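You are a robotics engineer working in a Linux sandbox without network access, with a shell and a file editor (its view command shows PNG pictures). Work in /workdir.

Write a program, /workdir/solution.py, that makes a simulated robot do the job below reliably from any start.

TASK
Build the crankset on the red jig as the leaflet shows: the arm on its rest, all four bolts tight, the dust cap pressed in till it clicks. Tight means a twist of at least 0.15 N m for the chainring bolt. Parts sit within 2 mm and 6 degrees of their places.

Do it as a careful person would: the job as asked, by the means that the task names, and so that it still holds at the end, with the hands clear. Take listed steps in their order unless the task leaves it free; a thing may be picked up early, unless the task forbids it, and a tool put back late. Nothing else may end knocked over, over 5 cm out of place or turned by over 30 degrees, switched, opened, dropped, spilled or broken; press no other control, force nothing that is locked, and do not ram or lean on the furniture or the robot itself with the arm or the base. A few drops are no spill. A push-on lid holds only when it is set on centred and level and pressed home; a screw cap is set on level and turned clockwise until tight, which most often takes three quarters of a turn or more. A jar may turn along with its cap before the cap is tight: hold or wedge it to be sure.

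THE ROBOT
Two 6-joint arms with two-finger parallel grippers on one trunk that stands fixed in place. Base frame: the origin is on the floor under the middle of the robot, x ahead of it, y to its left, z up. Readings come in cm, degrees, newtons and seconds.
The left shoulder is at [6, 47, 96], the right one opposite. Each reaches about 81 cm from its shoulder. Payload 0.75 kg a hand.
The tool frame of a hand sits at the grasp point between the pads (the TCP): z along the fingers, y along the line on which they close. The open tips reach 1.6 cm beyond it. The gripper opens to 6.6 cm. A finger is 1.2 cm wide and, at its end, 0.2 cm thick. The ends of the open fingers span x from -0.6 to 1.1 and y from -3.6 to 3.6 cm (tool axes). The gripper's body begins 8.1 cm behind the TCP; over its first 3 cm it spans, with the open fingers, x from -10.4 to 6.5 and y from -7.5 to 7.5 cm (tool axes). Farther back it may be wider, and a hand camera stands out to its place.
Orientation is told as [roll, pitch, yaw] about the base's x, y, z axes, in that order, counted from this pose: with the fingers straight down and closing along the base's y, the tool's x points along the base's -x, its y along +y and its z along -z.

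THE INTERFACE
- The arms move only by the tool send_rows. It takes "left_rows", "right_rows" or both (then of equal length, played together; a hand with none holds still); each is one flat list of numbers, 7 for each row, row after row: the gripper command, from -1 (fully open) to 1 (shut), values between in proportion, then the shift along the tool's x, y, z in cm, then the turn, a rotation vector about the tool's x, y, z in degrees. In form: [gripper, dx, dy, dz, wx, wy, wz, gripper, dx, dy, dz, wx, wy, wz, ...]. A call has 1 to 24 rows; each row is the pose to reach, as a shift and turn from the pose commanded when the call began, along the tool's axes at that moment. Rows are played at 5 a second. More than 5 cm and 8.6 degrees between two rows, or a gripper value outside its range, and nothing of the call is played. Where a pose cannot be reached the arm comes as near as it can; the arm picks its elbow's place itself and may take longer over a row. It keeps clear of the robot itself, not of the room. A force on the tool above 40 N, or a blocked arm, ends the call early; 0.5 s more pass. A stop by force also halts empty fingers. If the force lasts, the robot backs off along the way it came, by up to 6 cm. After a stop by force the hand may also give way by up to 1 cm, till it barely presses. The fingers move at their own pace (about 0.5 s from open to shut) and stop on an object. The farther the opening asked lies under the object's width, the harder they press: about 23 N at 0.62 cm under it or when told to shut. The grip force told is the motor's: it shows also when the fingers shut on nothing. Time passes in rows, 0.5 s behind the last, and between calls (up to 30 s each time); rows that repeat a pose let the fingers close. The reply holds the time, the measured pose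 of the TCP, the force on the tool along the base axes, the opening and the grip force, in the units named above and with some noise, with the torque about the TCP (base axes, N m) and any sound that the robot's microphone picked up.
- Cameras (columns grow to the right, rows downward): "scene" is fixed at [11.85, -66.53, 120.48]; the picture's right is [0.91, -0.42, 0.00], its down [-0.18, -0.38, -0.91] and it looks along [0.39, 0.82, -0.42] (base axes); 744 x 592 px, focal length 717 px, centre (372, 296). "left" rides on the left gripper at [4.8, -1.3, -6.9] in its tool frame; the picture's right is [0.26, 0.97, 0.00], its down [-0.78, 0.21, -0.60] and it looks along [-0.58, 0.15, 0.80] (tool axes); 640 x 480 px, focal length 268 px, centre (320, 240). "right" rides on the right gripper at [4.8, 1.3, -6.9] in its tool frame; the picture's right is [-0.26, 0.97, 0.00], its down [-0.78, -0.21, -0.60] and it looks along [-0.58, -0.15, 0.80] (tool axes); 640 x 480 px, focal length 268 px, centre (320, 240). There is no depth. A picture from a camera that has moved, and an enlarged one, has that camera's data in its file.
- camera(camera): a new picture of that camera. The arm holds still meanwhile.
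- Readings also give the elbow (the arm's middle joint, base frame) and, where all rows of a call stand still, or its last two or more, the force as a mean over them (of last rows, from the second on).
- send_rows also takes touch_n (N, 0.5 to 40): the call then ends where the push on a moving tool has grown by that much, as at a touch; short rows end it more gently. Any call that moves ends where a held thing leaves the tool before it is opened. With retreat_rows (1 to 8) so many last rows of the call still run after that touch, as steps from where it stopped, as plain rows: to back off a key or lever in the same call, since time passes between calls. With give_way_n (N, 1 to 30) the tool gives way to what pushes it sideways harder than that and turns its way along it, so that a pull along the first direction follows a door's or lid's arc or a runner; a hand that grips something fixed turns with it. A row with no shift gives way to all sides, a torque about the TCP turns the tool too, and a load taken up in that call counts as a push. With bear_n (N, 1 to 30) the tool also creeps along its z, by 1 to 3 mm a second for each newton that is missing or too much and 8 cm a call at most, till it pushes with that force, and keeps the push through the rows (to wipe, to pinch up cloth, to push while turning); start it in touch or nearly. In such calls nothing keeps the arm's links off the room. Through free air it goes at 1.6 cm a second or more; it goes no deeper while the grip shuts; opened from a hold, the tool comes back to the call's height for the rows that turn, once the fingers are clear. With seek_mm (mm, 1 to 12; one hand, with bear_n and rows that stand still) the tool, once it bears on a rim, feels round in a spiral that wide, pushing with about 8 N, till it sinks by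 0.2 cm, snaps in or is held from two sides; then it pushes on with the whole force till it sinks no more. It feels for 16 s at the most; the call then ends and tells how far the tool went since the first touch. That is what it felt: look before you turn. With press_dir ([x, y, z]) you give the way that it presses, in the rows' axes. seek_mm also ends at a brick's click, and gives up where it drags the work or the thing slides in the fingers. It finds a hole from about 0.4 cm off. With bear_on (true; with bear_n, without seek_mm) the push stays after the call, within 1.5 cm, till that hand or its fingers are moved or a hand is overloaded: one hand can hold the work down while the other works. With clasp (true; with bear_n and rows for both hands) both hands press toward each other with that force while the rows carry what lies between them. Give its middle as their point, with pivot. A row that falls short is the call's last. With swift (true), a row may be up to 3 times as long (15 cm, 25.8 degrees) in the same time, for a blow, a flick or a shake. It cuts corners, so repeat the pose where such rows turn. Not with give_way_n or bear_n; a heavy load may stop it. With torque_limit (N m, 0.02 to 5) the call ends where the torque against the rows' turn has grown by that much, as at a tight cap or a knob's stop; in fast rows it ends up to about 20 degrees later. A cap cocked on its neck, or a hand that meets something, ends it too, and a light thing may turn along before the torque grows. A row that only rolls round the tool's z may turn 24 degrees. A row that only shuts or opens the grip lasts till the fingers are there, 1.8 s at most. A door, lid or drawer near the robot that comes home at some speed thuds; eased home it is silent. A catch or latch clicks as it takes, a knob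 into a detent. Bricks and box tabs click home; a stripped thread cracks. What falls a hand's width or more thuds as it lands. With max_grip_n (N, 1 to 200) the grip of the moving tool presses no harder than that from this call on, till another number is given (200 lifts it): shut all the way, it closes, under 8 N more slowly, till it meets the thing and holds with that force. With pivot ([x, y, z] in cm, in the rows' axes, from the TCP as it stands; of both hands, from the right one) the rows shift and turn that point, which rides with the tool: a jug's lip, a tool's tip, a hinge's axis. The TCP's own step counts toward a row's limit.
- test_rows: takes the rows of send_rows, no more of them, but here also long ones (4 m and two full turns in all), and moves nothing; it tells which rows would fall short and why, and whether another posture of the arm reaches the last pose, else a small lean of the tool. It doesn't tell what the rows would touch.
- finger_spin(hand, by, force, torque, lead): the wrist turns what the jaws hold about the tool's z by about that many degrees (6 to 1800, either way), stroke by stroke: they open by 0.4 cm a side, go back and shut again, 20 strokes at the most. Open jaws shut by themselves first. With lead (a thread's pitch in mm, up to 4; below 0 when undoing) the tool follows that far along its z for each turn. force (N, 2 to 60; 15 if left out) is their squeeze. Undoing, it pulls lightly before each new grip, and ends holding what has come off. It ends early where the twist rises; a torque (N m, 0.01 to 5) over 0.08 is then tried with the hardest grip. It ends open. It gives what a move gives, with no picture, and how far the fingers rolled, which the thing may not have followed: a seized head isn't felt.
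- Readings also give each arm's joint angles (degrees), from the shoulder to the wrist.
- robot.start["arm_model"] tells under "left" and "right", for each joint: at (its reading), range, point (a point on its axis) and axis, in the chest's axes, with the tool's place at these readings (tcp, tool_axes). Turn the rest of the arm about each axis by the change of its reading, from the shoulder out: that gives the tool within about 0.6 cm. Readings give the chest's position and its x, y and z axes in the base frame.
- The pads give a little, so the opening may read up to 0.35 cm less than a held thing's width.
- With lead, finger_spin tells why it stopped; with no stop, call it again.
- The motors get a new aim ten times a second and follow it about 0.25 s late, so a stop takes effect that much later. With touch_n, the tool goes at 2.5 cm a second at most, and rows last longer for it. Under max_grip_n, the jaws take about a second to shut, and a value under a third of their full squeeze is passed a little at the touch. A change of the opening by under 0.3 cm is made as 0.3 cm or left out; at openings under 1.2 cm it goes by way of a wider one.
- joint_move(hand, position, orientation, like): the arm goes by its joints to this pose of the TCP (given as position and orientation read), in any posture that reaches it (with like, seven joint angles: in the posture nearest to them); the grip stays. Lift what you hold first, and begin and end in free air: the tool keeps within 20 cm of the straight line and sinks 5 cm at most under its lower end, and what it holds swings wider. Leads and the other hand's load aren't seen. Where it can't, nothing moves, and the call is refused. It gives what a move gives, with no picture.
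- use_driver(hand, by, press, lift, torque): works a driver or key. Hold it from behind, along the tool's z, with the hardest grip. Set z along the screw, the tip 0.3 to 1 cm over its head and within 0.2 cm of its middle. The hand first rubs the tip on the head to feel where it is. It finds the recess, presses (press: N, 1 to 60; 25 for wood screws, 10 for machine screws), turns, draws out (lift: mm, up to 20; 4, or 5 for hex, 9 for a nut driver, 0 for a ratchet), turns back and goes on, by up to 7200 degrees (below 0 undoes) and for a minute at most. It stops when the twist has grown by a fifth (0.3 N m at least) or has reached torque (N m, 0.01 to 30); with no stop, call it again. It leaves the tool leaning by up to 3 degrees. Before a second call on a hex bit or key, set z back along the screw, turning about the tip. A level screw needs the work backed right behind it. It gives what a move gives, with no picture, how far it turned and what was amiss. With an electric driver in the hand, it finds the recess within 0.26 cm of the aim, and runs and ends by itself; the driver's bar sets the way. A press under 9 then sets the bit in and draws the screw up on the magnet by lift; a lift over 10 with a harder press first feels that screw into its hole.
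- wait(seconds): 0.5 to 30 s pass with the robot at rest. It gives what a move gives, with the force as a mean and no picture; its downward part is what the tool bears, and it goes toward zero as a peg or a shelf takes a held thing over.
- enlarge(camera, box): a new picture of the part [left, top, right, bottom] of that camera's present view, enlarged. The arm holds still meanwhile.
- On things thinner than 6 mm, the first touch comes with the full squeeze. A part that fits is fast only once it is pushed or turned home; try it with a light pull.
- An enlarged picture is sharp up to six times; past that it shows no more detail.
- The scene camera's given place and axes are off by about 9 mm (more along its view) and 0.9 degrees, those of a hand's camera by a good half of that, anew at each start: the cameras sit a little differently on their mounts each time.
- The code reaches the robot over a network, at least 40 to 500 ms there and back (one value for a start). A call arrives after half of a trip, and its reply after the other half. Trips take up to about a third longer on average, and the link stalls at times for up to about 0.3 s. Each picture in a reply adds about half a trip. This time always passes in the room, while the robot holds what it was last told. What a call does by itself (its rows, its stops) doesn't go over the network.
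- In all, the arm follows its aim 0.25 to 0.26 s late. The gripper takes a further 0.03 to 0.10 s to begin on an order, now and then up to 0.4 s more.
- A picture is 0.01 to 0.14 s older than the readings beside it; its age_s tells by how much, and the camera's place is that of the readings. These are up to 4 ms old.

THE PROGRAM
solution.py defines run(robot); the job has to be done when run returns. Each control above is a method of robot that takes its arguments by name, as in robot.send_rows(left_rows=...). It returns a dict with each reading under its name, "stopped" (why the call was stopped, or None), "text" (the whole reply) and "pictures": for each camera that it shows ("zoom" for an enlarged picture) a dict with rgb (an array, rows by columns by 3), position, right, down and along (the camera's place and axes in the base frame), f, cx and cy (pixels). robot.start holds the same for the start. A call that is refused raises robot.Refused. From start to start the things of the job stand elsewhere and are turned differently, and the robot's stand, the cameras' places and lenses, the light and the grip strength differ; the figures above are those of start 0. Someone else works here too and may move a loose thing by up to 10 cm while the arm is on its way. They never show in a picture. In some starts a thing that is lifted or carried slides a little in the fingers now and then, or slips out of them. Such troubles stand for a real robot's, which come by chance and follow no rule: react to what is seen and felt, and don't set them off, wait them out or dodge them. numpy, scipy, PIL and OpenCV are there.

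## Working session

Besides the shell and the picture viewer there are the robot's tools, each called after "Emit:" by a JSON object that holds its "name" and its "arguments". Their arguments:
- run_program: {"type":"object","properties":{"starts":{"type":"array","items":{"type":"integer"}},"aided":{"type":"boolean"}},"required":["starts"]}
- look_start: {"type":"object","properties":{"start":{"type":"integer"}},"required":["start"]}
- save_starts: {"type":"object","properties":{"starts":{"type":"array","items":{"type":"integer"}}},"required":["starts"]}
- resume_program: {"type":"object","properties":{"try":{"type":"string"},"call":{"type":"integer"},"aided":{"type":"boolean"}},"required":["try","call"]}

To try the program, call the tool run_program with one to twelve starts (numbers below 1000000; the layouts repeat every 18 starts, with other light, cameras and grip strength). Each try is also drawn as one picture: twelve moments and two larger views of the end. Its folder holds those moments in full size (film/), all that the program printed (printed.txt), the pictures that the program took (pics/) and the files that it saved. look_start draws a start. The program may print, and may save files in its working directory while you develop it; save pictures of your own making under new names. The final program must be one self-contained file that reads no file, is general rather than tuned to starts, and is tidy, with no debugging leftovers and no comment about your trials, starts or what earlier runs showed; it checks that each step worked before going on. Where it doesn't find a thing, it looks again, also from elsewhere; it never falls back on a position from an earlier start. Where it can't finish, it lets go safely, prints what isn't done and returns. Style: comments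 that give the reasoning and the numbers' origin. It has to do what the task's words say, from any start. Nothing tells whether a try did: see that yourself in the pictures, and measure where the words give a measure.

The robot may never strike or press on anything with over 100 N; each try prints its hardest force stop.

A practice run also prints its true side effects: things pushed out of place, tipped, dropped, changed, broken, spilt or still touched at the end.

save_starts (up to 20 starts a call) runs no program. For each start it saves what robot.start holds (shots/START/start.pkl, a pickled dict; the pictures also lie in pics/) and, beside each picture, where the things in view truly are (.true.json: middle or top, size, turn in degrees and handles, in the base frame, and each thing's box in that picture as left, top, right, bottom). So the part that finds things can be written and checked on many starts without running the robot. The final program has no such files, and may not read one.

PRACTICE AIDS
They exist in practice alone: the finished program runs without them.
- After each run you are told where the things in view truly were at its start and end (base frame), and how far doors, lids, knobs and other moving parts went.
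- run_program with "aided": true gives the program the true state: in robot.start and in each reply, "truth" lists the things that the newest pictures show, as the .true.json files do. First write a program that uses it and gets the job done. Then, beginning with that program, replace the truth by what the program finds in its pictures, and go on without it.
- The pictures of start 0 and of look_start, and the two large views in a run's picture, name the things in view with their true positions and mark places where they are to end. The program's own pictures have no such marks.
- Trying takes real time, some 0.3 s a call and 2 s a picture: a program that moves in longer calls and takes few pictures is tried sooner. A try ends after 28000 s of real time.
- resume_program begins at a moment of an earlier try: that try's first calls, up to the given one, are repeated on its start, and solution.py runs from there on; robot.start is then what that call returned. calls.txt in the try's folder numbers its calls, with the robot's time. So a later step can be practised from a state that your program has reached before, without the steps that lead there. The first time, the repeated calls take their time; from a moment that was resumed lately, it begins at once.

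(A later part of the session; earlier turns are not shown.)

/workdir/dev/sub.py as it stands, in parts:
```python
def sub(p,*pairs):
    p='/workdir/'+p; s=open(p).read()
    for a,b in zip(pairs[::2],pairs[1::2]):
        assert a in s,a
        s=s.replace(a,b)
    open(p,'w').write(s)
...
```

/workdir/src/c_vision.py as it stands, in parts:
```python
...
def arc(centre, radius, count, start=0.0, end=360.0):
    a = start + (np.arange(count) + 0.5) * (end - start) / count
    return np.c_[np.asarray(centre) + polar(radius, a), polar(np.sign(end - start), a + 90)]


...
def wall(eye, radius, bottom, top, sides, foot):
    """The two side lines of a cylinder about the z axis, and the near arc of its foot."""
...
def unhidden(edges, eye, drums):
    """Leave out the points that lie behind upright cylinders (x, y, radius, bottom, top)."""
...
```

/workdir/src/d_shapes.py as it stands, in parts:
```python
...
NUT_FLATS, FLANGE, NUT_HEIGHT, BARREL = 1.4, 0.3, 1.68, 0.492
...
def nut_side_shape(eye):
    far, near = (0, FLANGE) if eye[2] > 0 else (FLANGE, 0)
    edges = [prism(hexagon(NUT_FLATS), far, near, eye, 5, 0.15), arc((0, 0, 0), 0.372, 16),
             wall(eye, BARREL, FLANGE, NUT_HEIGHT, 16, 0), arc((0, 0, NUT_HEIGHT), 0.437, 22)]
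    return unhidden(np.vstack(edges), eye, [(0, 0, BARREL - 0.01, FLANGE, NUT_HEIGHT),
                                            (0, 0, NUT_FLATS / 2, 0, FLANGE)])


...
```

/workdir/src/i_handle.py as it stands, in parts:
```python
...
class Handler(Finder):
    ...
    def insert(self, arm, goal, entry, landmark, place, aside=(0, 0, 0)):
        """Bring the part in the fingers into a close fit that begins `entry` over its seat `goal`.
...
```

```bash
cd /workdir && cat src/j_job.py src/z_run.py dev/main.py dev/log.py dev/mk.sh
```

```text
# ---------------------------------------------------------------------------------------------
# The job, in the leaflet's order.
# ---------------------------------------------------------------------------------------------

TRIES = 7
TIGHT = 0.15  # N m, as the task asks
THREAD_PITCH = 0.125
BOLT_SEAT = CRANK_SEAT + SPIDER_THICKNESS - SHANK_LENGTH
THREAD_START = 0.3  # a bolt drops this far into its nut before the thread takes it
CAP_SEAT = CRANK_SEAT + HUB_TOP - PLUG_LENGTH

# Where loose parts may lie, and from where to look for them, in the crank board's frame.
LOOSE_ZONE = np.array([(-11, -2, 0, 36, 17.5, 0, 0, 0)])
STATIONS = ([("right", x, y) for x, y in ((-10, -10), (10, -10), (-26, -9), (13, 4), (-22, 7))]
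            + [("left", x, y) for x, y in ((-26, -10), (-38, -6), (-24, 7))])


class Job(Handler):
    def __init__(self, robot):
        super().__init__(robot)
        self.jig = self.board = None
        self.doubts = []

    def steps(self):
        def four(text, step):
            return [(f"{text} {i + 1}", step, i) for i in range(4)]

        return ([("finding the jig and the crank board", self.get_bearings),
                 ("finding the sleeve nuts and the dust cap", self.survey)]
                + four("sleeve nut", self.fit_nut)
                + [("finding the chainrings", self.find_rings),
                   ("small chainring", self.fit_plate, SMALL_RING, POST_TOP)]
                + four("spacer", self.fit_spacer)
                + [("large chainring", self.fit_plate, LARGE_RING, LARGE_RING_SEAT),
                   ("crank", self.fit_plate, CRANK, CRANK_SEAT)]
                + [step for pair in zip(four("bolt", self.fit_bolt), four("tightening bolt", self.tighten))
                   for step in pair]
                + [("dust cap", self.fit_cap), ("pressing the dust cap in", self.press_cap)])

    def of_kind(self, kind):
        return [part for part in self.parts if part.kind.upright is kind]

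    def hole(self, i, level):
        """The i-th post, farthest first, at a height over the table; x points outward."""
        angle = sorted(HOLE_ANGLES, key=lambda a: -norm(apply(self.jig, polar(5.2, a)) - self.left.base))[i]
        return self.jig @ turn(2, angle) @ shift(5.2, 0, level)

    def get_bearings(self):
        for arm in self.arms:
            arm.anchor()
        if self.jig is None:
            self.jig = self.learn_arm(self.left, redness, jig_shape, PLATE, PLATE_TOP, JIG_BLOCKS,
                                      JIG_SIGHTS)
        self.board = self.learn_arm(self.right, woodness, board_shape, BOARD, BOARD_TOP,
                                    BOARD_BLOCKS, BOARD_SIGHTS)
        self.parts = [Part(kind, self.board @ place) for kind, places in
                      ((SPACER, SPACER_PEGS), (BOLT, BOLT_CUPS), (CRANK, [CRANK_STAND]))
                      for place in places]

    def survey(self):
        def missing():
            return [kind for kind, count in ((NUT, 4), (CAP, 1)) if len(self.of_kind(kind)) < count]

        zone = placed(self.board, LOOSE_ZONE)[0]
        views = [(station, swing) for swing in (0, 45, -45) for station in STATIONS]
        for i, ((side, x, y), swing) in enumerate(views):
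            if i >= 3 and not missing():  # the first three also show where the table is bare
                self.parts.sort(key=lambda part: norm(part.pose[:3, 3] - self.left.base))
                return
            try:
                view = self.look_from(getattr(self, side), apply(self.board, (x, y, 0)), 17, swing)
            except Unreachable:
                continue
            show("over", view)  # DEV
            self.map_table(view)
            for part in self.small_parts(view, missing(), zone) if missing() else ():
                if part.kind.upright in missing():
                    self.parts.append(part)
                if not missing():
                    break
        if missing():
            raise Unreachable(f"a {missing()[0].name} is nowhere to be seen")

    def find_rings(self):
        """Their board lies beyond the jig's left end, the small ring first."""
        small = Part(SMALL_RING, self.jig @ shift(-20, -3, RING_STAND))
        self.search(small, 11)
        large = Part(LARGE_RING, shift(*polar(-RING_SPACING, yaw_of(self.jig))) @ small.pose)
        self.search(large, 9)
        x, y, _ = small.pose[:3, 3] - large.pose[:3, 3]
        middle = (small.pose[:2, 3] + large.pose[:2, 3]) / 2
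        self.furnish(flat(*middle, TABLE, np.degrees(np.arctan2(y, x))), RING_BOARD_BLOCKS)
        self.parts += [small, large]

    def fit_part(self, part, goal, entry, landmark, place, aside=(0, 0, 0)):
        """Fetch a part, put it in its place, and look that it is there."""
        arm = self.left
        if part.lost:
            self.search(part)
        for _ in range(3):
            if part.kind is not part.kind.upright:
                self.stand_up(part)
        if part.kind is not part.kind.upright:
            raise Mishap(f"the {part.kind.name} still lies on its side")
        self.bring_in_reach(part, goal)
        goal = self.pick(arm, part, goal)
        tapper = self.insert(arm, goal, entry, landmark, place, aside)
        if entry > 0.35:
            depth = tapper.play([tapper.level(d, 1) for d in np.linspace(0.5, entry + 0.1, 3)])[2]
            dbg("  seat", depth, entry)  # DEV
        arm.relax()
        self.let_go(arm)
        part.pose = goal
        found = self.sight(arm, part, 0.4)
        if found.share < 0.3:  # its neighbours hide some of it
            part.lost = True
            raise Mishap(f"the {part.kind.name} has not stayed in its place")
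        if found.share > GOOD_SHARE and norm(found.pose[:3, 3] - goal[:3, 3]) > 0.3 + 0.3 * (part.kind is CAP):
            part.pose = found.pose
            raise Mishap(f"the {part.kind.name} is not seated")

    def fit_nut(self, i):
        post = flat(*self.hole(i, POST_TOP)[:3, 3], yaw_of(self.jig))
        self.fit_part(self.of_kind(NUT)[i], post @ flat(0, 0, -FLANGE, 30), FLANGE, post_shape, post)

    def fit_spacer(self, i):
        self.fit_part(self.of_kind(SPACER)[i], self.hole(i, SPACER_SEAT), NUT_TOP - SPACER_SEAT,
                      lambda eye: barrel_shape(eye, SPACER_SEAT - NUT_SEAT), self.hole(i, NUT_SEAT))

    def fit_plate(self, kind, level):
        """A ring or the crank goes over all four nuts; the crank would hide them from the camera."""
        self.fit_part(self.of_kind(kind)[0], raised(self.jig, level), NUT_TOP - level,
                      stack_shape(level), self.jig, (-2.2 * (kind is CRANK), 0, 0))

    def fit_bolt(self, i):
        self.fit_part(self.of_kind(BOLT)[i], self.hole(i, NUT_TOP - THREAD_START), THREAD_START,
                      lobe_shape, self.hole(i, NUT_SEAT))

    def fit_cap(self):
        self.left.heard_click = False
        self.fit_part(self.of_kind(CAP)[0], raised(self.jig, CAP_SEAT + 0.3), 0.3, hub_shape,
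                      raised(self.jig, CRANK_SEAT))

    def longest_stroke(self, part, poses):
        """The lean, and the headings from which and to which the fingers can turn a bolt."""
        cost, best = self.grasp_costs(self.left, part, poses, gap=1.0).max(0), (np.inf,)
        for span in range(30, 190, HEADING_STEP):
            worst = np.max([np.roll(cost, -k, 0) for k in range(span // HEADING_STEP + 1)], 0)
            i, j = np.unravel_index(np.argmin(worst), worst.shape)
            best = min(best, (worst[i, j] + 500 / span, LEANS[j], HEADINGS[i] + span, HEADINGS[i]))
        if not np.isfinite(best[0]):
            raise Unreachable("the fingers have no room to turn a bolt")
        return best[1:]

    def tighten(self, i):
        """Run a bolt down with the fingers till they slip on it, then prove the twist."""
        arm, part, seat = self.left, self.of_kind(BOLT)[i], self.hole(i, BOLT_SEAT)
        part.pose = raised(seat, part.pose[2, 3] - seat[2, 3])
        lean, first, last = self.longest_stroke(part, np.array([part.pose, seat]))
        span, opening = first - last, BOLT.width + 1.0
        dbg("  strokes", lean, span)  # DEV

        def hand(heading, height):
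            # The fingers' ends go to the head's very foot, since they creep up as they turn.
            return raised(seat, height) @ grasp_at((SHANK_LENGTH - 0.05) * UP, heading, lean)

        def head():
            """The bolt's pose, seen from above."""
            arm.travel(self.room(), raised(hand(first - span / 2, part.pose[2, 3] - seat[2, 3]), 3.2),
                       opening=opening)
            view = arm.zoom(ball(apply(part.pose, 1.3 * UP), 1.7))
            found = max((find(view, head_shape, raised(seat, z), (0.08, 0.08, 0.15, 0.1, 0.1, 0.01))
                         for z in (0, 0.4, 0.8)), key=lambda f: f.share)
            show("head", view, (head_shape, found.pose))  # DEV
            dbg("  head", found.share, to_steps(inv(seat) @ found.pose))  # DEV
            return found.pose

        def strokes(heights, **options):
            rows, forth = [], np.linspace(first, last, span // 24 + 2)
            for height in heights:
                rows += ([(h, height, 0.0) for h in (first, *forth[1:], last)]
                         + [(h, height, opening) for h in (last, *forth[-2::-1], first)])
            aims, _ = arm.commands([hand(h, height) for h, height, _ in rows])
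            arm.send(aims, [row[2] for row in rows], swift=True, **options)

        found = head()
        height = np.clip(found[2, 3] - seat[2, 3], 0, part.pose[2, 3] - seat[2, 3])
        seat = flat(*found[:2, 3], seat[2, 3], yaw_of(seat))
        arm.go(raised(hand(first, height), 2.5), hand(first, height), pace=2.5)
        # The bolt follows nearly all of a stroke; two more turns are to spare.
        step = THREAD_PITCH * span / 360
        strokes(np.arange(height, -2 * THREAD_PITCH, -step).clip(0))
        part.pose, proved = seat, False
        try:
            strokes([0] * (2 + 120 // span), torque_limit=TIGHT)
        except Mishap as stop:
            dbg("  stop", stop, arm.reply["left_ft_torque"], arm.reply["left_grip_force"])  # DEV
            proved = "torque" in str(stop)
        arm.grip(opening)
        arm.go(raised(arm.tool, 3), free=False)
        arm.anchor()
        found = head()
        if found[2, 3] - seat[2, 3] > 0.25:
            part.pose = found
            raise Mishap("a bolt has not gone all the way down")
        if not proved:
            self.doubts.append(f"bolt {i + 1} is down, but its twist could not be proved")

    def press_cap(self):
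        """Shut fingers press on the cap's middle, harder each time, till it clicks."""
        arm, part = self.left, self.of_kind(CAP)[0]
        grasp, _ = self.plan(arm, part, part.pose)
        arm.travel(self.room(), raised(part.pose @ grasp, 3.5), opening=CAP.width + GAP)
        found = self.sight(arm, part, 0.5)
        target = raised(found.pose @ grasp, CAP_HEIGHT - 0.68 + 0.1)
        arm.go(raised(target, 1.5), opening=0.0)
        for force in (8, 14, 20, 26):
            if arm.heard_click:
                break
            arm.go(raised(target, 0.6), target, pace=1.0, free=False)
            arm.settle(target, (0.15, 0.2))
            arm.bear_down(force)
            dbg("  pressed", force, arm.miss(target, TIP), arm.reply["text"][-150:] if arm.heard_click else "")  # DEV
        arm.go(raised(target, 3.0), free=False)
        arm.grip(CAP.width + GAP)
        self.sight(arm, part, 0.5)  # DEV
        if not arm.heard_click:
            raise Mishap("the dust cap has not clicked")

    def recover(self):
        """After a mishap: get the hands clear, and put down whatever they still hold."""
        for arm in self.arms:
            part = arm.load
            if part and not self.holds(arm, part.kind):
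                x, y, _ = place_of(arm.tool @ arm.held)
                part.pose, part.lost, arm.load = flat(x, y, part.pose[2, 3]), True, None
            if not arm.load:
                arm.grip(min(6.6, max(arm.opening, arm.width + 0.8, 2.0)))
            if arm.tool[2, 3] < TABLE + 20:
                arm.go(raised(arm.tool, 3.0), pace=1.5, free=False)
            arm.anchor()
            if arm.load and part.kind.small:
                spots, cost = self.spots(part, [arm])
                goals = spots[:, None] @ np.array([turn(2, a) for a in range(0, 360, 30)])
                cost = cost[:, None] + arm.strain(goals @ inv(arm.held))
                self.set_down(arm, goals[np.unravel_index(np.argmin(cost), cost.shape)])
            elif arm.load:
                self.set_down(arm, part.pose)

    def persist(self, step, *arguments):
        for attempt in range(TRIES):
            try:
                if attempt:
                    self.recover()
                return step(*arguments)
            except Mishap as mishap:
                if isinstance(mishap, Unreachable) or attempt == TRIES - 1:
                    raise
                print(f"Trying again: {mishap}.")
                dbg("MISHAP", mishap)  # DEV

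    def withdraw(self):
        """Empty hands, away from the work."""
        for action in (self.recover, lambda: self.park(self.left), lambda: self.park(self.right)):
            try:
                self.persist(action)
            except Mishap as mishap:
                print(f"While withdrawing: {mishap}.")


def run(robot):
    job = Job(robot)
    steps = job.steps()
    try:
        while steps:
            job.persist(*steps[0][1:])
            steps.pop(0)
    except Mishap as mishap:
        print(f"Giving up: {mishap}.")
    job.withdraw()
    undone = job.doubts + [step[0] for step in steps]
    print("Not done: " + "; ".join(undone) + "." if undone else "The crankset is built.")
import traceback
KINDS=[f for k in(NUT,SPACER,BOLT,CAP,SMALL_RING,LARGE_RING,CRANK) for f in k.forms]
class Pk(pickle.Pickler):
    def persistent_id(s,o):
        if isinstance(o,Kind): return ('k',KINDS.index(o))
        if isinstance(o,Log): return ('r',0)
        if isinstance(o,dict) and 'left_position' in o: return ('y',0)
        for c in (Job,Arm,Part):
            if o is c: return ('c',c.__name__)
class Un(pickle.Unpickler):
    def persistent_load(s,p): return KINDS[p[1]] if p[0]=='k' else ROBOT if p[0]=='r' else ROBOT.start if p[0]=='y' else globals()[p[1]]
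def run(robot):
    robot=Log(robot); first=0
    try:
        job=Job(robot)
        if RESUME: job,first=Un(open(RESUME,'rb')).load()
        steps=job.steps(); i=first
        try:
            for i in ORDER(job,steps,first):
                Pk(open('ck%02d_%d.pkl'%(i,robot.n),'wb')).dump((job,i)); dbg('==',i,steps[i][0]); job.persist(*steps[i][1:]); robot.save()
            print('DONE',job.doubts)
        except Mishap as e: print('GIVE UP at',steps[i][0],e); dbg('GIVE UP',e)
        job.withdraw(); dbg('END')
    except Exception: print(traceback.format_exc()[-900:])
    finally: robot.save()
def ORDER(job,steps,first): return range(first,len(steps))
RESUME=None
import pickle, time
np.set_printoptions(precision=2,suppress=True,linewidth=170)
def light(r):
    r=dict(r); r['pictures']={c:{**p,'rgb':cv2.imencode('.jpg',np.ascontiguousarray(p['rgb']),[cv2.IMWRITE_JPEG_QUALITY,97,cv2.IMWRITE_JPEG_SAMPLING_FACTOR,0x111111])[1]} for c,p in r.get('pictures',{}).items()}; return r
class Log:
    def __init__(s,robot):
        s.r=robot; s.f=open('log.pk','wb'); pickle.dump(('start',{},light(robot.start)),s.f); s.start=robot.start; s.Refused=robot.Refused; s.last=robot.start; s.notes=[]; s.truth=robot.start.get('truth'); s.n=0
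        global ROBOT; ROBOT=s
    def __getattr__(s,n):
        f=getattr(s.r,n)
        def g(**k):
            r=f(**k); pickle.dump((n,k,light(r)),s.f); s.f.flush(); s.n+=1
            if 'left_position' in r: s.last=r
            if r.get('truth'): s.truth=r['truth']
            return r
        return g
    def things(s,name): return [t for t in s.truth or () if t['name']==name]
    def nearest(s,name,p): return min(s.things(name),key=lambda t:norm(np.array(t['centre'])-p),default=None)
    def save(s):
        pickle.dump(s.notes,open('notes.pkl','wb'))
_D=open('dbg.txt','w')
def dbg(*a): print('[%d %.0f]'%(ROBOT.n,ROBOT.last['time']),*[round(float(x),3) if isinstance(x,(float,np.floating)) else x for x in a],file=_D,flush=True)
def canvas(v,gamma=.7):
    return (255*(np.ascontiguousarray(v.rgb[...,::-1])/255.)**gamma).astype('u1')
def show(name,v,*items):
    im=canvas(v)
    for (shape,pose),col in zip(items,((0,255,255),(255,255,0),(255,0,255),(0,255,0),(0,0,255))*3):
        e=v.edges_of(shape,pose)
        for a in v.pixels(apply(pose,e[:,:3])): cv2.circle(im,(int(a[0]*16),int(a[1]*16)),18,col,-1,cv2.LINE_AA,4)
    cv2.imwrite('v%04d_%s.jpg'%(ROBOT.n,name),im)
    ROBOT.notes.append(('show',name,ROBOT.n,v.arm.side,v.arm.offsets,v.arm.mount,v.arm.gains,[p for s,p in items],v.arm.base))
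#!/bin/bash
cd /workdir; cat src/[a-y]_*.py dev/log.py "$@" > solution.py; python3 -m py_compile solution.py
```

```bash
cd /workdir && cat dev/sub.py && python3 - <<'E'
import sys; sys.path.insert(0,'dev')
from sub import *
sub('src/d_shapes.py','''wall(eye, BARREL, FLANGE, NUT_HEIGHT, 16, 0), arc((0, 0, NUT_HEIGHT), 0.437, 22)]
    return unhidden(np.vstack(edges), eye, [(0, 0, BARREL - 0.01, FLANGE, NUT_HEIGHT),''','''wall(eye, BARREL, FLANGE, NUT_HEIGHT, 16, 0), arc((0, 0, NUT_HEIGHT - 0.06), 0.485, 30)]
    return unhidden(np.vstack(edges), eye, [(0, 0, BARREL - 0.01, FLANGE, NUT_HEIGHT - 0.06),''')
E
dev/mk.sh dev/main.py
```

```text
def sub(p,*pairs):
    p='/workdir/'+p; s=open(p).read()
    for a,b in zip(pairs[::2],pairs[1::2]):
        assert a in s,a
        s=s.replace(a,b)
    open(p,'w').write(s)
def between(p,a,b,new):
    p='/workdir/'+p; s=open(p).read(); i=s.index(a); j=s.index(b,i) if b else len(s); open(p,'w').write(s[:i]+new+s[j:])
```

Emit:
{"name": "run_program", "arguments": {"starts": [1,29,13,24]}}

```text
start 1: the program ran to its end; ended at 1195 s after 663 calls; force stops 8, the hardest at 40 N; side effects: none; picture: runs/021_start1/film.png
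truly, at the start (base frame, cm): small chainring middle [50.9, 40.0, 77.0], turned -82.0 degrees; large chainring middle [48.3, 58.2, 77.0], turned -82.0 degrees; crank middle [52.9, -16.4, 77.8], turned -91.0 degrees; sleeve nut middle [32.9, 2.6, 74.8], turned -2.0 degrees; chainring spacer middle [44.7, -18.0, 76.9], turned -91.0 degrees; sleeve nut middle [33.3, 12.0, 74.8], turned -25.0 degrees; chainring spacer middle [44.6, -22.0, 76.9], turned -91.0 degrees; sleeve nut middle [35.0, -15.1, 74.8], turned 180.0 degrees; chainring spacer middle [44.6, -26.0, 76.9], turned -91.0 degrees; sleeve nut middle [41.5, -35.0, 76.5], turned 33.0 degrees; chainring spacer middle [44.5, -30.0, 76.9], turned -91.0 degrees; dust cap middle [36.2, -37.1, 74.6], turned 18.0 degrees; chainring bolt middle [40.6, -6.0, 76.9], turned -91.0 degrees; chainring bolt middle [40.6, -10.0, 76.9], turned -91.0 degrees; chainring bolt middle [44.8, -6.0, 76.9], turned -91.0 degrees; chainring bolt middle [44.8, -10.0, 76.9], turned -91.0 degrees
truly, at the end (base frame, cm): small chainring middle [51.3, 21.8, 78.4], turned -85.0 degrees; large chainring middle [51.3, 21.8, 79.1], turned -85.0 degrees; crank middle [52.0, 15.0, 80.6], turned -84.0 degrees; sleeve nut middle [55.3, 18.5, 78.8], turned -85.0 degrees; sleeve nut middle [48.0, 17.8, 78.8], turned -145.0 degrees; dust cap middle [36.2, -37.1, 74.6], turned 18.0 degrees; chainring bolt middle [55.3, 18.5, 79.6], turned -114.0 degrees; chainring bolt middle [37.2, 10.9, 75.0], turned -20.0 degrees; chainring bolt middle [54.6, 25.8, 79.6], turned -131.0 degrees; chainring bolt middle [44.7, -9.9, 76.9], turned -91.0 degrees; chainring board middle [49.5, 49.8, 75.4], turned -82.0 degrees; t-handle hex key middle [53.5, -33.6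, 81.6], turned -91.0 degrees; blue plug middle [60.5, -42.1, 74.6], turned 0.0 degrees; crank board middle [48.2, -20.0, 77.1], turned -91.0 degrees; blue plug middle [64.5, -42.1, 74.6], turned 0.0 degrees; blue lead middle [62.6, -32.6, 74.3]
Trying again: the small chainring has not stayed in its place.
Trying again: the spacer is not in the fingers.
Trying again: the left arm stopped: stopped in row 3 (left hand): the held thing left the tool; the commanded pose is now the measured one.
Trying again: the crank is not where it was.
Trying again: the left arm stopped: stopped in row 10 (left hand): the held thing left the tool; the commanded pose is now the measured one.
Trying again: the left arm stopped: stopped in row 24 (left hand): the held thing left the tool; the commanded pose is now the measured one.
Trying again: the left arm stopped: stopped in row 22 (left hand): the held thing left the tool; the commanded pose is now the measured one.
Trying again: the left arm stopped: stopped in row 5 (left hand): the force on the tool passed its limit at 40 N (the readings are from after the stop); the commanded pose is now the measured one.
Trying again: the left arm stopped: stopped in row 5 (left hand): the force on the tool passed its limit at 40 N (the readings are from after the stop); the commanded pose is now the measured one.
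Trying again: the left arm stopped: stopped in row 5 (left hand): the force on the tool passed its limit at 40 N (the readings are from after the stop); the commanded pose is now the measured one.
Trying again: the left arm stopped: stopped in row 5 (left hand): the force on the tool passed its limit at 40 N (the readings are from after the stop); the commanded pose is now the measured one.
Trying again: the left arm stopped: stopped in row 5 (left hand): the force on the tool passed its limit at 40 N (the readings are from after the stop); the commanded pose is now the measured one.
Trying again: the left arm stopped: stopped in row 5 (left hand): the force on the tool passed its limit at 40 N (the readings are from after the stop); the commanded pose is now the measured one.
GIVE UP at bolt 3 the left arm stopped: stopped in row 5 (left hand): the force on the tool passed its limit at 40 N (the readings are from after the stop); the commanded pose is now the measured one

start 29: the program ran to its end; ended at 1504 s after 680 calls; force stops 0; side effects: none; picture: runs/021_start29/film.png
truly, at the start (base frame, cm): small chainring middle [44.3, 38.4, 77.0], turned -102.0 degrees; large chainring middle [48.1, 56.4, 77.0], turned -102.0 degrees; crank middle [47.1, -17.8, 77.8], turned -90.0 degrees; sleeve nut middle [28.3, -31.6, 74.8], turned -172.0 degrees; chainring spacer middle [38.9, -19.5, 76.9], turned -90.0 degrees; sleeve nut middle [30.0, -22.4, 74.8], turned -34.0 degrees; chainring spacer middle [38.9, -23.5, 76.9], turned -90.0 degrees; sleeve nut middle [55.6, -17.7, 74.8], turned -116.0 degrees; chainring spacer middle [38.9, -27.5, 76.9], turned -90.0 degrees; sleeve nut middle [43.0, -39.0, 74.8], turned 99.0 degrees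; chainring spacer middle [38.9, -31.5, 76.9], turned -90.0 degrees; dust cap middle [30.1, -0.8, 74.6], turned 109.0 degrees; chainring bolt middle [34.7, -7.5, 76.9], turned -90.0 degrees; chainring bolt middle [34.7, -11.5, 76.9], turned -90.0 degrees; chainring bolt middle [38.9, -7.5, 76.9], turned -90.0 degrees; chainring bolt middle [38.9, -11.5, 76.9], turned -90.0 degrees
truly, at the end (base frame, cm): small chainring middle [48.2, 16.4, 78.4], turned -90.0 degrees; large chainring middle [48.2, 16.4, 79.1], turned -90.0 degrees; crank middle [48.2, 9.6, 80.6], turned -90.0 degrees; sleeve nut middle [51.9, 20.0, 78.8], turned -152.0 degrees; sleeve nut middle [51.9, 12.7, 78.8], turned -152.0 degrees; sleeve nut middle [44.5, 12.7, 78.8], turned -92.0 degrees; sleeve nut middle [44.6, 20.1, 78.8], turned 27.0 degrees; dust cap middle [48.2, 16.4, 82.0], turned 129.0 degrees; chainring bolt middle [51.9, 12.7, 79.6], turned -179.0 degrees; chainring bolt middle [44.5, 12.7, 79.6], turned -82.0 degrees; chainring bolt middle [51.9, 20.0, 79.6], turned -129.0 degrees; chainring bolt middle [44.6, 20.1, 79.6], turned -99.0 degrees; t-handle hex key middle [47.9, -34.9, 81.6], turned -90.0 degrees; chainring board middle [46.4, 48.1, 75.4], turned -102.0 degrees; blue plug middle [55.5, -47.1, 74.6], turned 0.0 degrees; blue plug middle [59.5, -47.1, 74.6], turned 0.0 degrees
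Trying again: the spacer is not in the fingers.
Trying again: the dust cap has not clicked.
Trying again: the dust cap has not clicked.
Trying again: the dust cap has not clicked.
Trying again: the dust cap has not clicked.
Trying again: the dust cap has not clicked.
Trying again: the dust cap has not clicked.
GIVE UP at pressing the dust cap in the dust cap has not clicked

start 13: the program ran to its end; ended at 1262 s after 638 calls; force stops 0; side effects: none; picture: runs/021_start13/film.png
truly, at the start (base frame, cm): small chainring middle [47.7, 37.6, 77.0], turned -85.0 degrees; large chainring middle [46.2, 55.9, 77.0], turned -85.0 degrees; crank middle [47.2, -17.0, 77.8], turned -88.0 degrees; sleeve nut middle [27.9, -7.3, 74.8], turned -99.0 degrees; chainring spacer middle [39.1, -19.0, 76.9], turned -88.0 degrees; sleeve nut middle [29.3, -13.7, 74.8], turned 100.0 degrees; chainring spacer middle [39.2, -23.0, 76.9], turned -88.0 degrees; sleeve nut middle [43.7, -38.8, 74.8], turned 18.0 degrees; chainring spacer middle [39.4, -27.0, 76.9], turned -88.0 degrees; sleeve nut middle [35.0, -34.0, 76.5], turned 16.0 degrees; chainring spacer middle [39.5, -31.0, 76.9], turned -88.0 degrees; dust cap middle [31.4, -0.1, 74.6], turned 8.0 degrees; chainring bolt middle [34.5, -7.2, 76.9], turned -88.0 degrees; chainring bolt middle [34.6, -11.2, 76.9], turned -88.0 degrees; chainring bolt middle [38.7, -7.0, 76.9], turned -88.0 degrees; chainring bolt middle [38.8, -11.0, 76.9], turned -88.0 degrees
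truly, at the end (base frame, cm): small chainring middle [48.0, 16.4, 78.4], turned -90.0 degrees; large chainring middle [48.0, 16.4, 79.1], turned -90.0 degrees; crank middle [48.0, 9.6, 80.6], turned -90.0 degrees; sleeve nut middle [51.7, 12.7, 78.8], turned -93.0 degrees; sleeve nut middle [44.3, 12.7, 78.8], turned 27.0 degrees; dust cap middle [48.0, 16.4, 82.0], turned 39.0 degrees; chainring bolt middle [51.7, 12.7, 79.6], turned -61.0 degrees; chainring bolt middle [44.3, 12.7, 79.6], turned -83.0 degrees; chainring bolt middle [51.7, 20.1, 79.6], turned -116.0 degrees; chainring bolt middle [44.3, 20.1, 79.6], turned -96.0 degrees; t-handle hex key middle [48.7, -34.2, 81.6], turned -88.0 degrees; chainring board middle [46.9, 47.5, 75.4], turned -85.0 degrees; blue plug middle [55.5, -47.1, 74.6], turned 0.0 degrees; blue plug middle [59.5, -47.1, 74.6], turned 0.0 degrees; blue lead middle [57.6, -37.6, 74.3]; crank board middle [42.7, -20.9, 77.1], turned -88.0 degrees
Trying again: the right arm stopped: stopped in row 3 (right hand): the held thing left the tool; the commanded pose is now the measured one.
Trying again: the dust cap has not clicked.
Trying again: the dust cap has not clicked.
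Trying again: the dust cap has not clicked.
Trying again: the dust cap has not clicked.
Trying again: the dust cap has not clicked.
Trying again: the dust cap has not clicked.
GIVE UP at pressing the dust cap in the dust cap has not clicked

start 24: the program ran to its end; ended at 217 s after 145 calls; force stops 0; side effects: none; picture: runs/021_start24/film.png
truly, at the start (base frame, cm): small chainring middle [45.7, 25.2, 77.0], turned -101.0 degrees; large chainring middle [49.2, 43.3, 77.0], turned -101.0 degrees; crank middle [47.1, -27.8, 77.8], turned -90.0 degrees; sleeve nut middle [30.3, -29.5, 74.8], turned -56.0 degrees; chainring spacer middle [38.9, -29.5, 76.9], turned -90.0 degrees; sleeve nut middle [29.1, -12.0, 74.8], turned 3.0 degrees; chainring spacer middle [38.9, -33.5, 76.9], turned -90.0 degrees; sleeve nut middle [30.4, -45.4, 74.6], turned 4.0 degrees; chainring spacer middle [38.9, -37.5, 76.9], turned -90.0 degrees; sleeve nut middle [35.2, -50.5, 74.8], turned -139.0 degrees; chainring spacer middle [38.9, -41.5, 76.9], turned -90.0 degrees; dust cap middle [33.9, -33.6, 76.3], turned -98.0 degrees; chainring bolt middle [34.7, -17.5, 76.9], turned -90.0 degrees; chainring bolt middle [34.7, -21.5, 76.9], turned -90.0 degrees; chainring bolt middle [38.9, -17.5, 76.9], turned -90.0 degrees; chainring bolt middle [38.9, -21.5, 76.9], turned -90.0 degrees
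truly, at the end (base frame, cm): small chainring middle [45.7, 25.2, 77.0], turned -101.0 degrees; large chainring middle [49.2, 43.3, 77.0], turned -101.0 degrees; crank middle [47.1, -27.8, 77.8], turned -90.0 degrees; sleeve nut middle [51.7, 10.1, 78.8], turned 30.0 degrees; chainring spacer middle [38.9, -29.5, 76.9], turned -90.0 degrees; sleeve nut middle [51.7, 2.7, 78.8], turned 30.0 degrees; chainring spacer middle [38.9, -33.5, 76.9], turned -90.0 degrees; sleeve nut middle [30.4, -45.4, 74.6], turned 4.0 degrees; chainring spacer middle [38.9, -37.5, 76.9], turned -90.0 degrees; sleeve nut middle [35.2, -50.5, 74.8], turned -139.0 degrees; chainring spacer middle [38.9, -41.5, 76.9], turned -90.0 degrees; dust cap middle [33.9, -33.6, 76.3], turned -98.0 degrees; chainring bolt middle [34.7, -17.5, 76.9], turned -90.0 degrees; chainring bolt middle [34.7, -21.5, 76.9], turned -90.0 degrees; chainring bolt middle [38.9, -17.5, 76.9], turned -90.0 degrees; chainring bolt middle [38.9, -21.5, 76.9], turned -90.0 degrees
GIVE UP at sleeve nut 3 the lying sleeve nut cannot be stood up
```

```bash
cd /workdir && ls runs/021_start29 | head -8; grep -n -A400 "== 18" runs/021_start29/dbg.txt | cut -c1-200 | grep -v "tap" | head -120
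```

```text
calls.txt
ck00_0.pkl
ck01_18.pkl
ck02_35.pkl
ck03_61.pkl
ck04_90.pkl
ck05_120.pkl
ck06_150.pkl
276:[434 938] == 18 bolt 3
277-[434 938]   plan left 2.134 lean 25
278-[436 943]   sight bolt 0.696 [ 0.3  -0.17 -0.06  0.02 -0.02 -0.  ]
279-[436 943]   plan left 2.224 lean 25
283-[441 951]   gripped [-0.04 -0.07  0.06 -0.03] width 1.05 32.8
284-[444 956]   load 0.736 [ 0.01 -0.01  0.08 -0.04 -2.26  0.  ]
285-[444 956]   mark 0.461 [-0.03 -0.09 -0.07  0.01  0.02 -0.36] tilt 2.121
287-[450 963]   sight bolt 0.821 [-0.09 -0.07  0.13 -0.01 -0.02 -0.  ]
288-[450 963] == 19 tightening bolt 3
289-[450 963]   strokes 20 80
290-[452 965]   head 0.816 [ 0.06 -0.11  0.88  0.02  0.04  0.  ]
291-[478 1098]   head 0.776 [ 0.01 -0.02  0.14  0.02  0.04 -0.  ]
292-[478 1098] == 20 bolt 4
293-[478 1098]   direct 3.706 relay 2.718 right [37.  1. 74.] 0.0
294-[479 1104]   plan right 0.161 lean 5
295-[481 1108]   sight bolt 0.802 [ 0.09 -0.08  0.24  0.01  0.03  0.  ]
296-[481 1108]   plan right 0.161 lean 5
297-[483 1111]   gripped [ 0.12  0.04  0.   -0.11] width 1.05 33.0
298-[486 1115]   load 0.9 [ 0.07  0.    0.03 -0.09 -2.89 -0.  ]
299-[487 1118]   down 0.082 0.382 [7.0, 11.2, -2.3]
300-[490 1125]   plan left 0.058 lean 5
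301-[492 1130]   sight bolt 0.815 [ 0.2  -0.35 -0.   -0.    0.01 -0.  ]
302-[492 1130]   plan left 0.058 lean 5
305-[496 1136]   gripped [-0.04 -0.1   0.01 -0.16] width 1.05 32.8
306-[499 1141]   load 0.885 [ 0.02 -0.01  0.06 -0.48 -1.75 -0.  ]
307-[499 1141]   mark 0.368 [ 0.09  0.03 -0.06 -0.    0.02  0.43] tilt 1.656
310-[506 1150]   sight bolt 0.887 [-0.08 -0.1   0.18 -0.03  0.02  0.  ]
311-[506 1150] == 21 tightening bolt 4
312-[506 1150]   strokes 0 180
313-[508 1151]   head 0.99 [0.11 0.11 0.91 0.01 0.01 0.  ]
314-[530 1258]   head 0.918 [-0.25 -0.24  0.17  0.    0.03  0.  ]
315-[530 1258] == 22 dust cap
316-[530 1258]   plan left 0.002 lean 0
317-[532 1262]   sight dust cap 0.972 [-0.28 -0.49 -0.19  0.05  0.03  0.  ]
318-[532 1262]   plan left 0.002 lean 0
320-[535 1267]   gripped [-0.03  0.02  0.03  0.16] width 2.64 32.6
321-[538 1272]   load 0.963 [ 0.11  0.   -0.04 -0.19  0.65 -0.  ]
322-[538 1272]   mark 0.181 [ 0.09  0.22 -0.06 -0.05  0.01  0.  ] tilt 0.908
324-[543 1278]   sight dust cap 0.943 [ 0.15 -0.11 -0.14  0.04  0.04  0.  ]
325-[543 1278] == 23 pressing the dust cap in
326-[543 1278]   plan left 0.003 lean 0
327-[545 1280]   sight dust cap 0.915 [ 0.17 -0.1  -0.11  0.02  0.03 -0.  ]
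328-[548 1286]   pressed 8 [-0.03 -0.01  0.07  0.08] 
330-[551 1292]   pressed 14 [ 0.07 -0.12  0.08  0.08] 
331-[553 1297]   pressed 20 [ 0.03 -0.14  0.2   0.18] 
332-[555 1302]   pressed 26 [-0.01 -0.03  0.01 -0.22] 
333-[558 1304]   sight dust cap 0.972 [ 0.19 -0.08 -0.25  0.04  0.04 -0.  ]
334-[558 1304] MISHAP the dust cap has not clicked
335-[563 1311]   plan left 0.003 lean 0
336-[565 1312]   sight dust cap 0.953 [ 0.17 -0.1  -0.24  0.02  0.03 -0.  ]
337-[568 1319]   pressed 8 [-0.03 -0.07  0.04 -0.21] 
338-[570 1323]   pressed 14 [-0.03  0.02 -0.03  0.39] 
339-[572 1328]   pressed 20 [ 0.   -0.05  0.01 -0.02] 
340-[574 1332]   pressed 26 [ 0.08 -0.07  0.09  0.09] 
341-[577 1335]   sight dust cap 0.953 [ 0.19 -0.1  -0.22  0.03  0.02  0.  ]
342-[577 1335] MISHAP the dust cap has not clicked
343-[582 1342]   plan left 0.003 lean 0
344-[584 1343]   sight dust cap 0.925 [ 0.2  -0.08 -0.25  0.03  0.03 -0.  ]
345-[587 1349]   pressed 8 [-0.07 -0.06  0.06 -0.02] 
346-[589 1354]   pressed 14 [-0.03  0.19 -0.11  0.08] 
349-[593 1362]   pressed 20 [-0.08  0.04  0.01 -0.22] 
350-[595 1366]   pressed 26 [-0.16 -0.08 -0.16 -0.21] 
351-[598 1370]   sight dust cap 0.953 [ 0.16 -0.1  -0.24  0.04  0.03  0.  ]
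352-[598 1370] MISHAP the dust cap has not clicked
353-[603 1376]   plan left 0.003 lean 0
354-[605 1378]   sight dust cap 0.915 [ 0.18 -0.1  -0.23  0.03  0.03 -0.  ]
355-[608 1384]   pressed 8 [-0.15  0.01 -0.13  0.08] 
356-[610 1388]   pressed 14 [-0.1   0.11 -0.09  0.18] 
357-[612 1393]   pressed 20 [ 0.06 -0.1   0.09 -0.12] 
358-[614 1398]   pressed 26 [0.12 0.03 0.06 0.09] 
359-[617 1400]   sight dust cap 0.953 [ 0.16 -0.09 -0.24  0.03  0.03  0.  ]
360-[617 1400] MISHAP the dust cap has not clicked
361-[622 1407]   plan left 0.003 lean 0
362-[624 1408]   sight dust cap 0.925 [ 0.16 -0.08 -0.23  0.02  0.02 -0.  ]
363-[627 1415]   pressed 8 [ 0.01 -0.03  0.09 -0.02] 
364-[629 1419]   pressed 14 [-0.03  0.01 -0.06  0.09] 
365-[631 1424]   pressed 20 [0.02 0.04 0.11 0.08] 
366-[633 1428]   pressed 26 [-0.11 -0.03  0.04 -0.11] 
367-[636 1432]   sight dust cap 0.972 [ 0.2  -0.09 -0.24  0.03  0.03  0.  ]
368-[636 1432] MISHAP the dust cap has not clicked
369-[641 1438]   plan left 0.003 lean 0
370-[643 1440]   sight dust cap 0.934 [ 0.2  -0.08 -0.24  0.03  0.03  0.  ]
371-[646 1446]   pressed 8 [-0.07  0.08  0.02  0.08] 
372-[648 1451]   pressed 14 [ 0.02 -0.02  0.11  0.09] 
373-[650 1456]   pressed 20 [-0.15  0.1  -0.12  0.18] 
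374-[652 1460]   pressed 26 [-0.04  0.01  0.05  0.19] 
375-[655 1463]   sight dust cap 0.943 [ 0.16 -0.08 -0.24  0.04  0.03 -0.  ]
376-[655 1463] MISHAP the dust cap has not clicked
377-[660 1469]   plan left 0.003 lean 0
378-[662 1471]   sight dust cap 0.943 [ 0.17 -0.09 -0.24  0.03  0.03  0.  ]
379-[665 1477]   pressed 8 [ 0.05 -0.08 -0.06 -0.01] 
380-[667 1482]   pressed 14 [ 0.04  0.02  0.08 -0.11] 
381-[669 1486]   pressed 20 [ 0.08 -0.07  0.04 -0.01] 
382-[671 1491]   pressed 26 [ 0.02 -0.11  0.08  0.09] 
383-[674 1494]   sight dust cap 0.972 [ 0.16 -0.09 -0.25  0.03  0.03  0.  ]
384-[674 1494] GIVE UP the dust cap has not clicked
385-[680 1504] END
```

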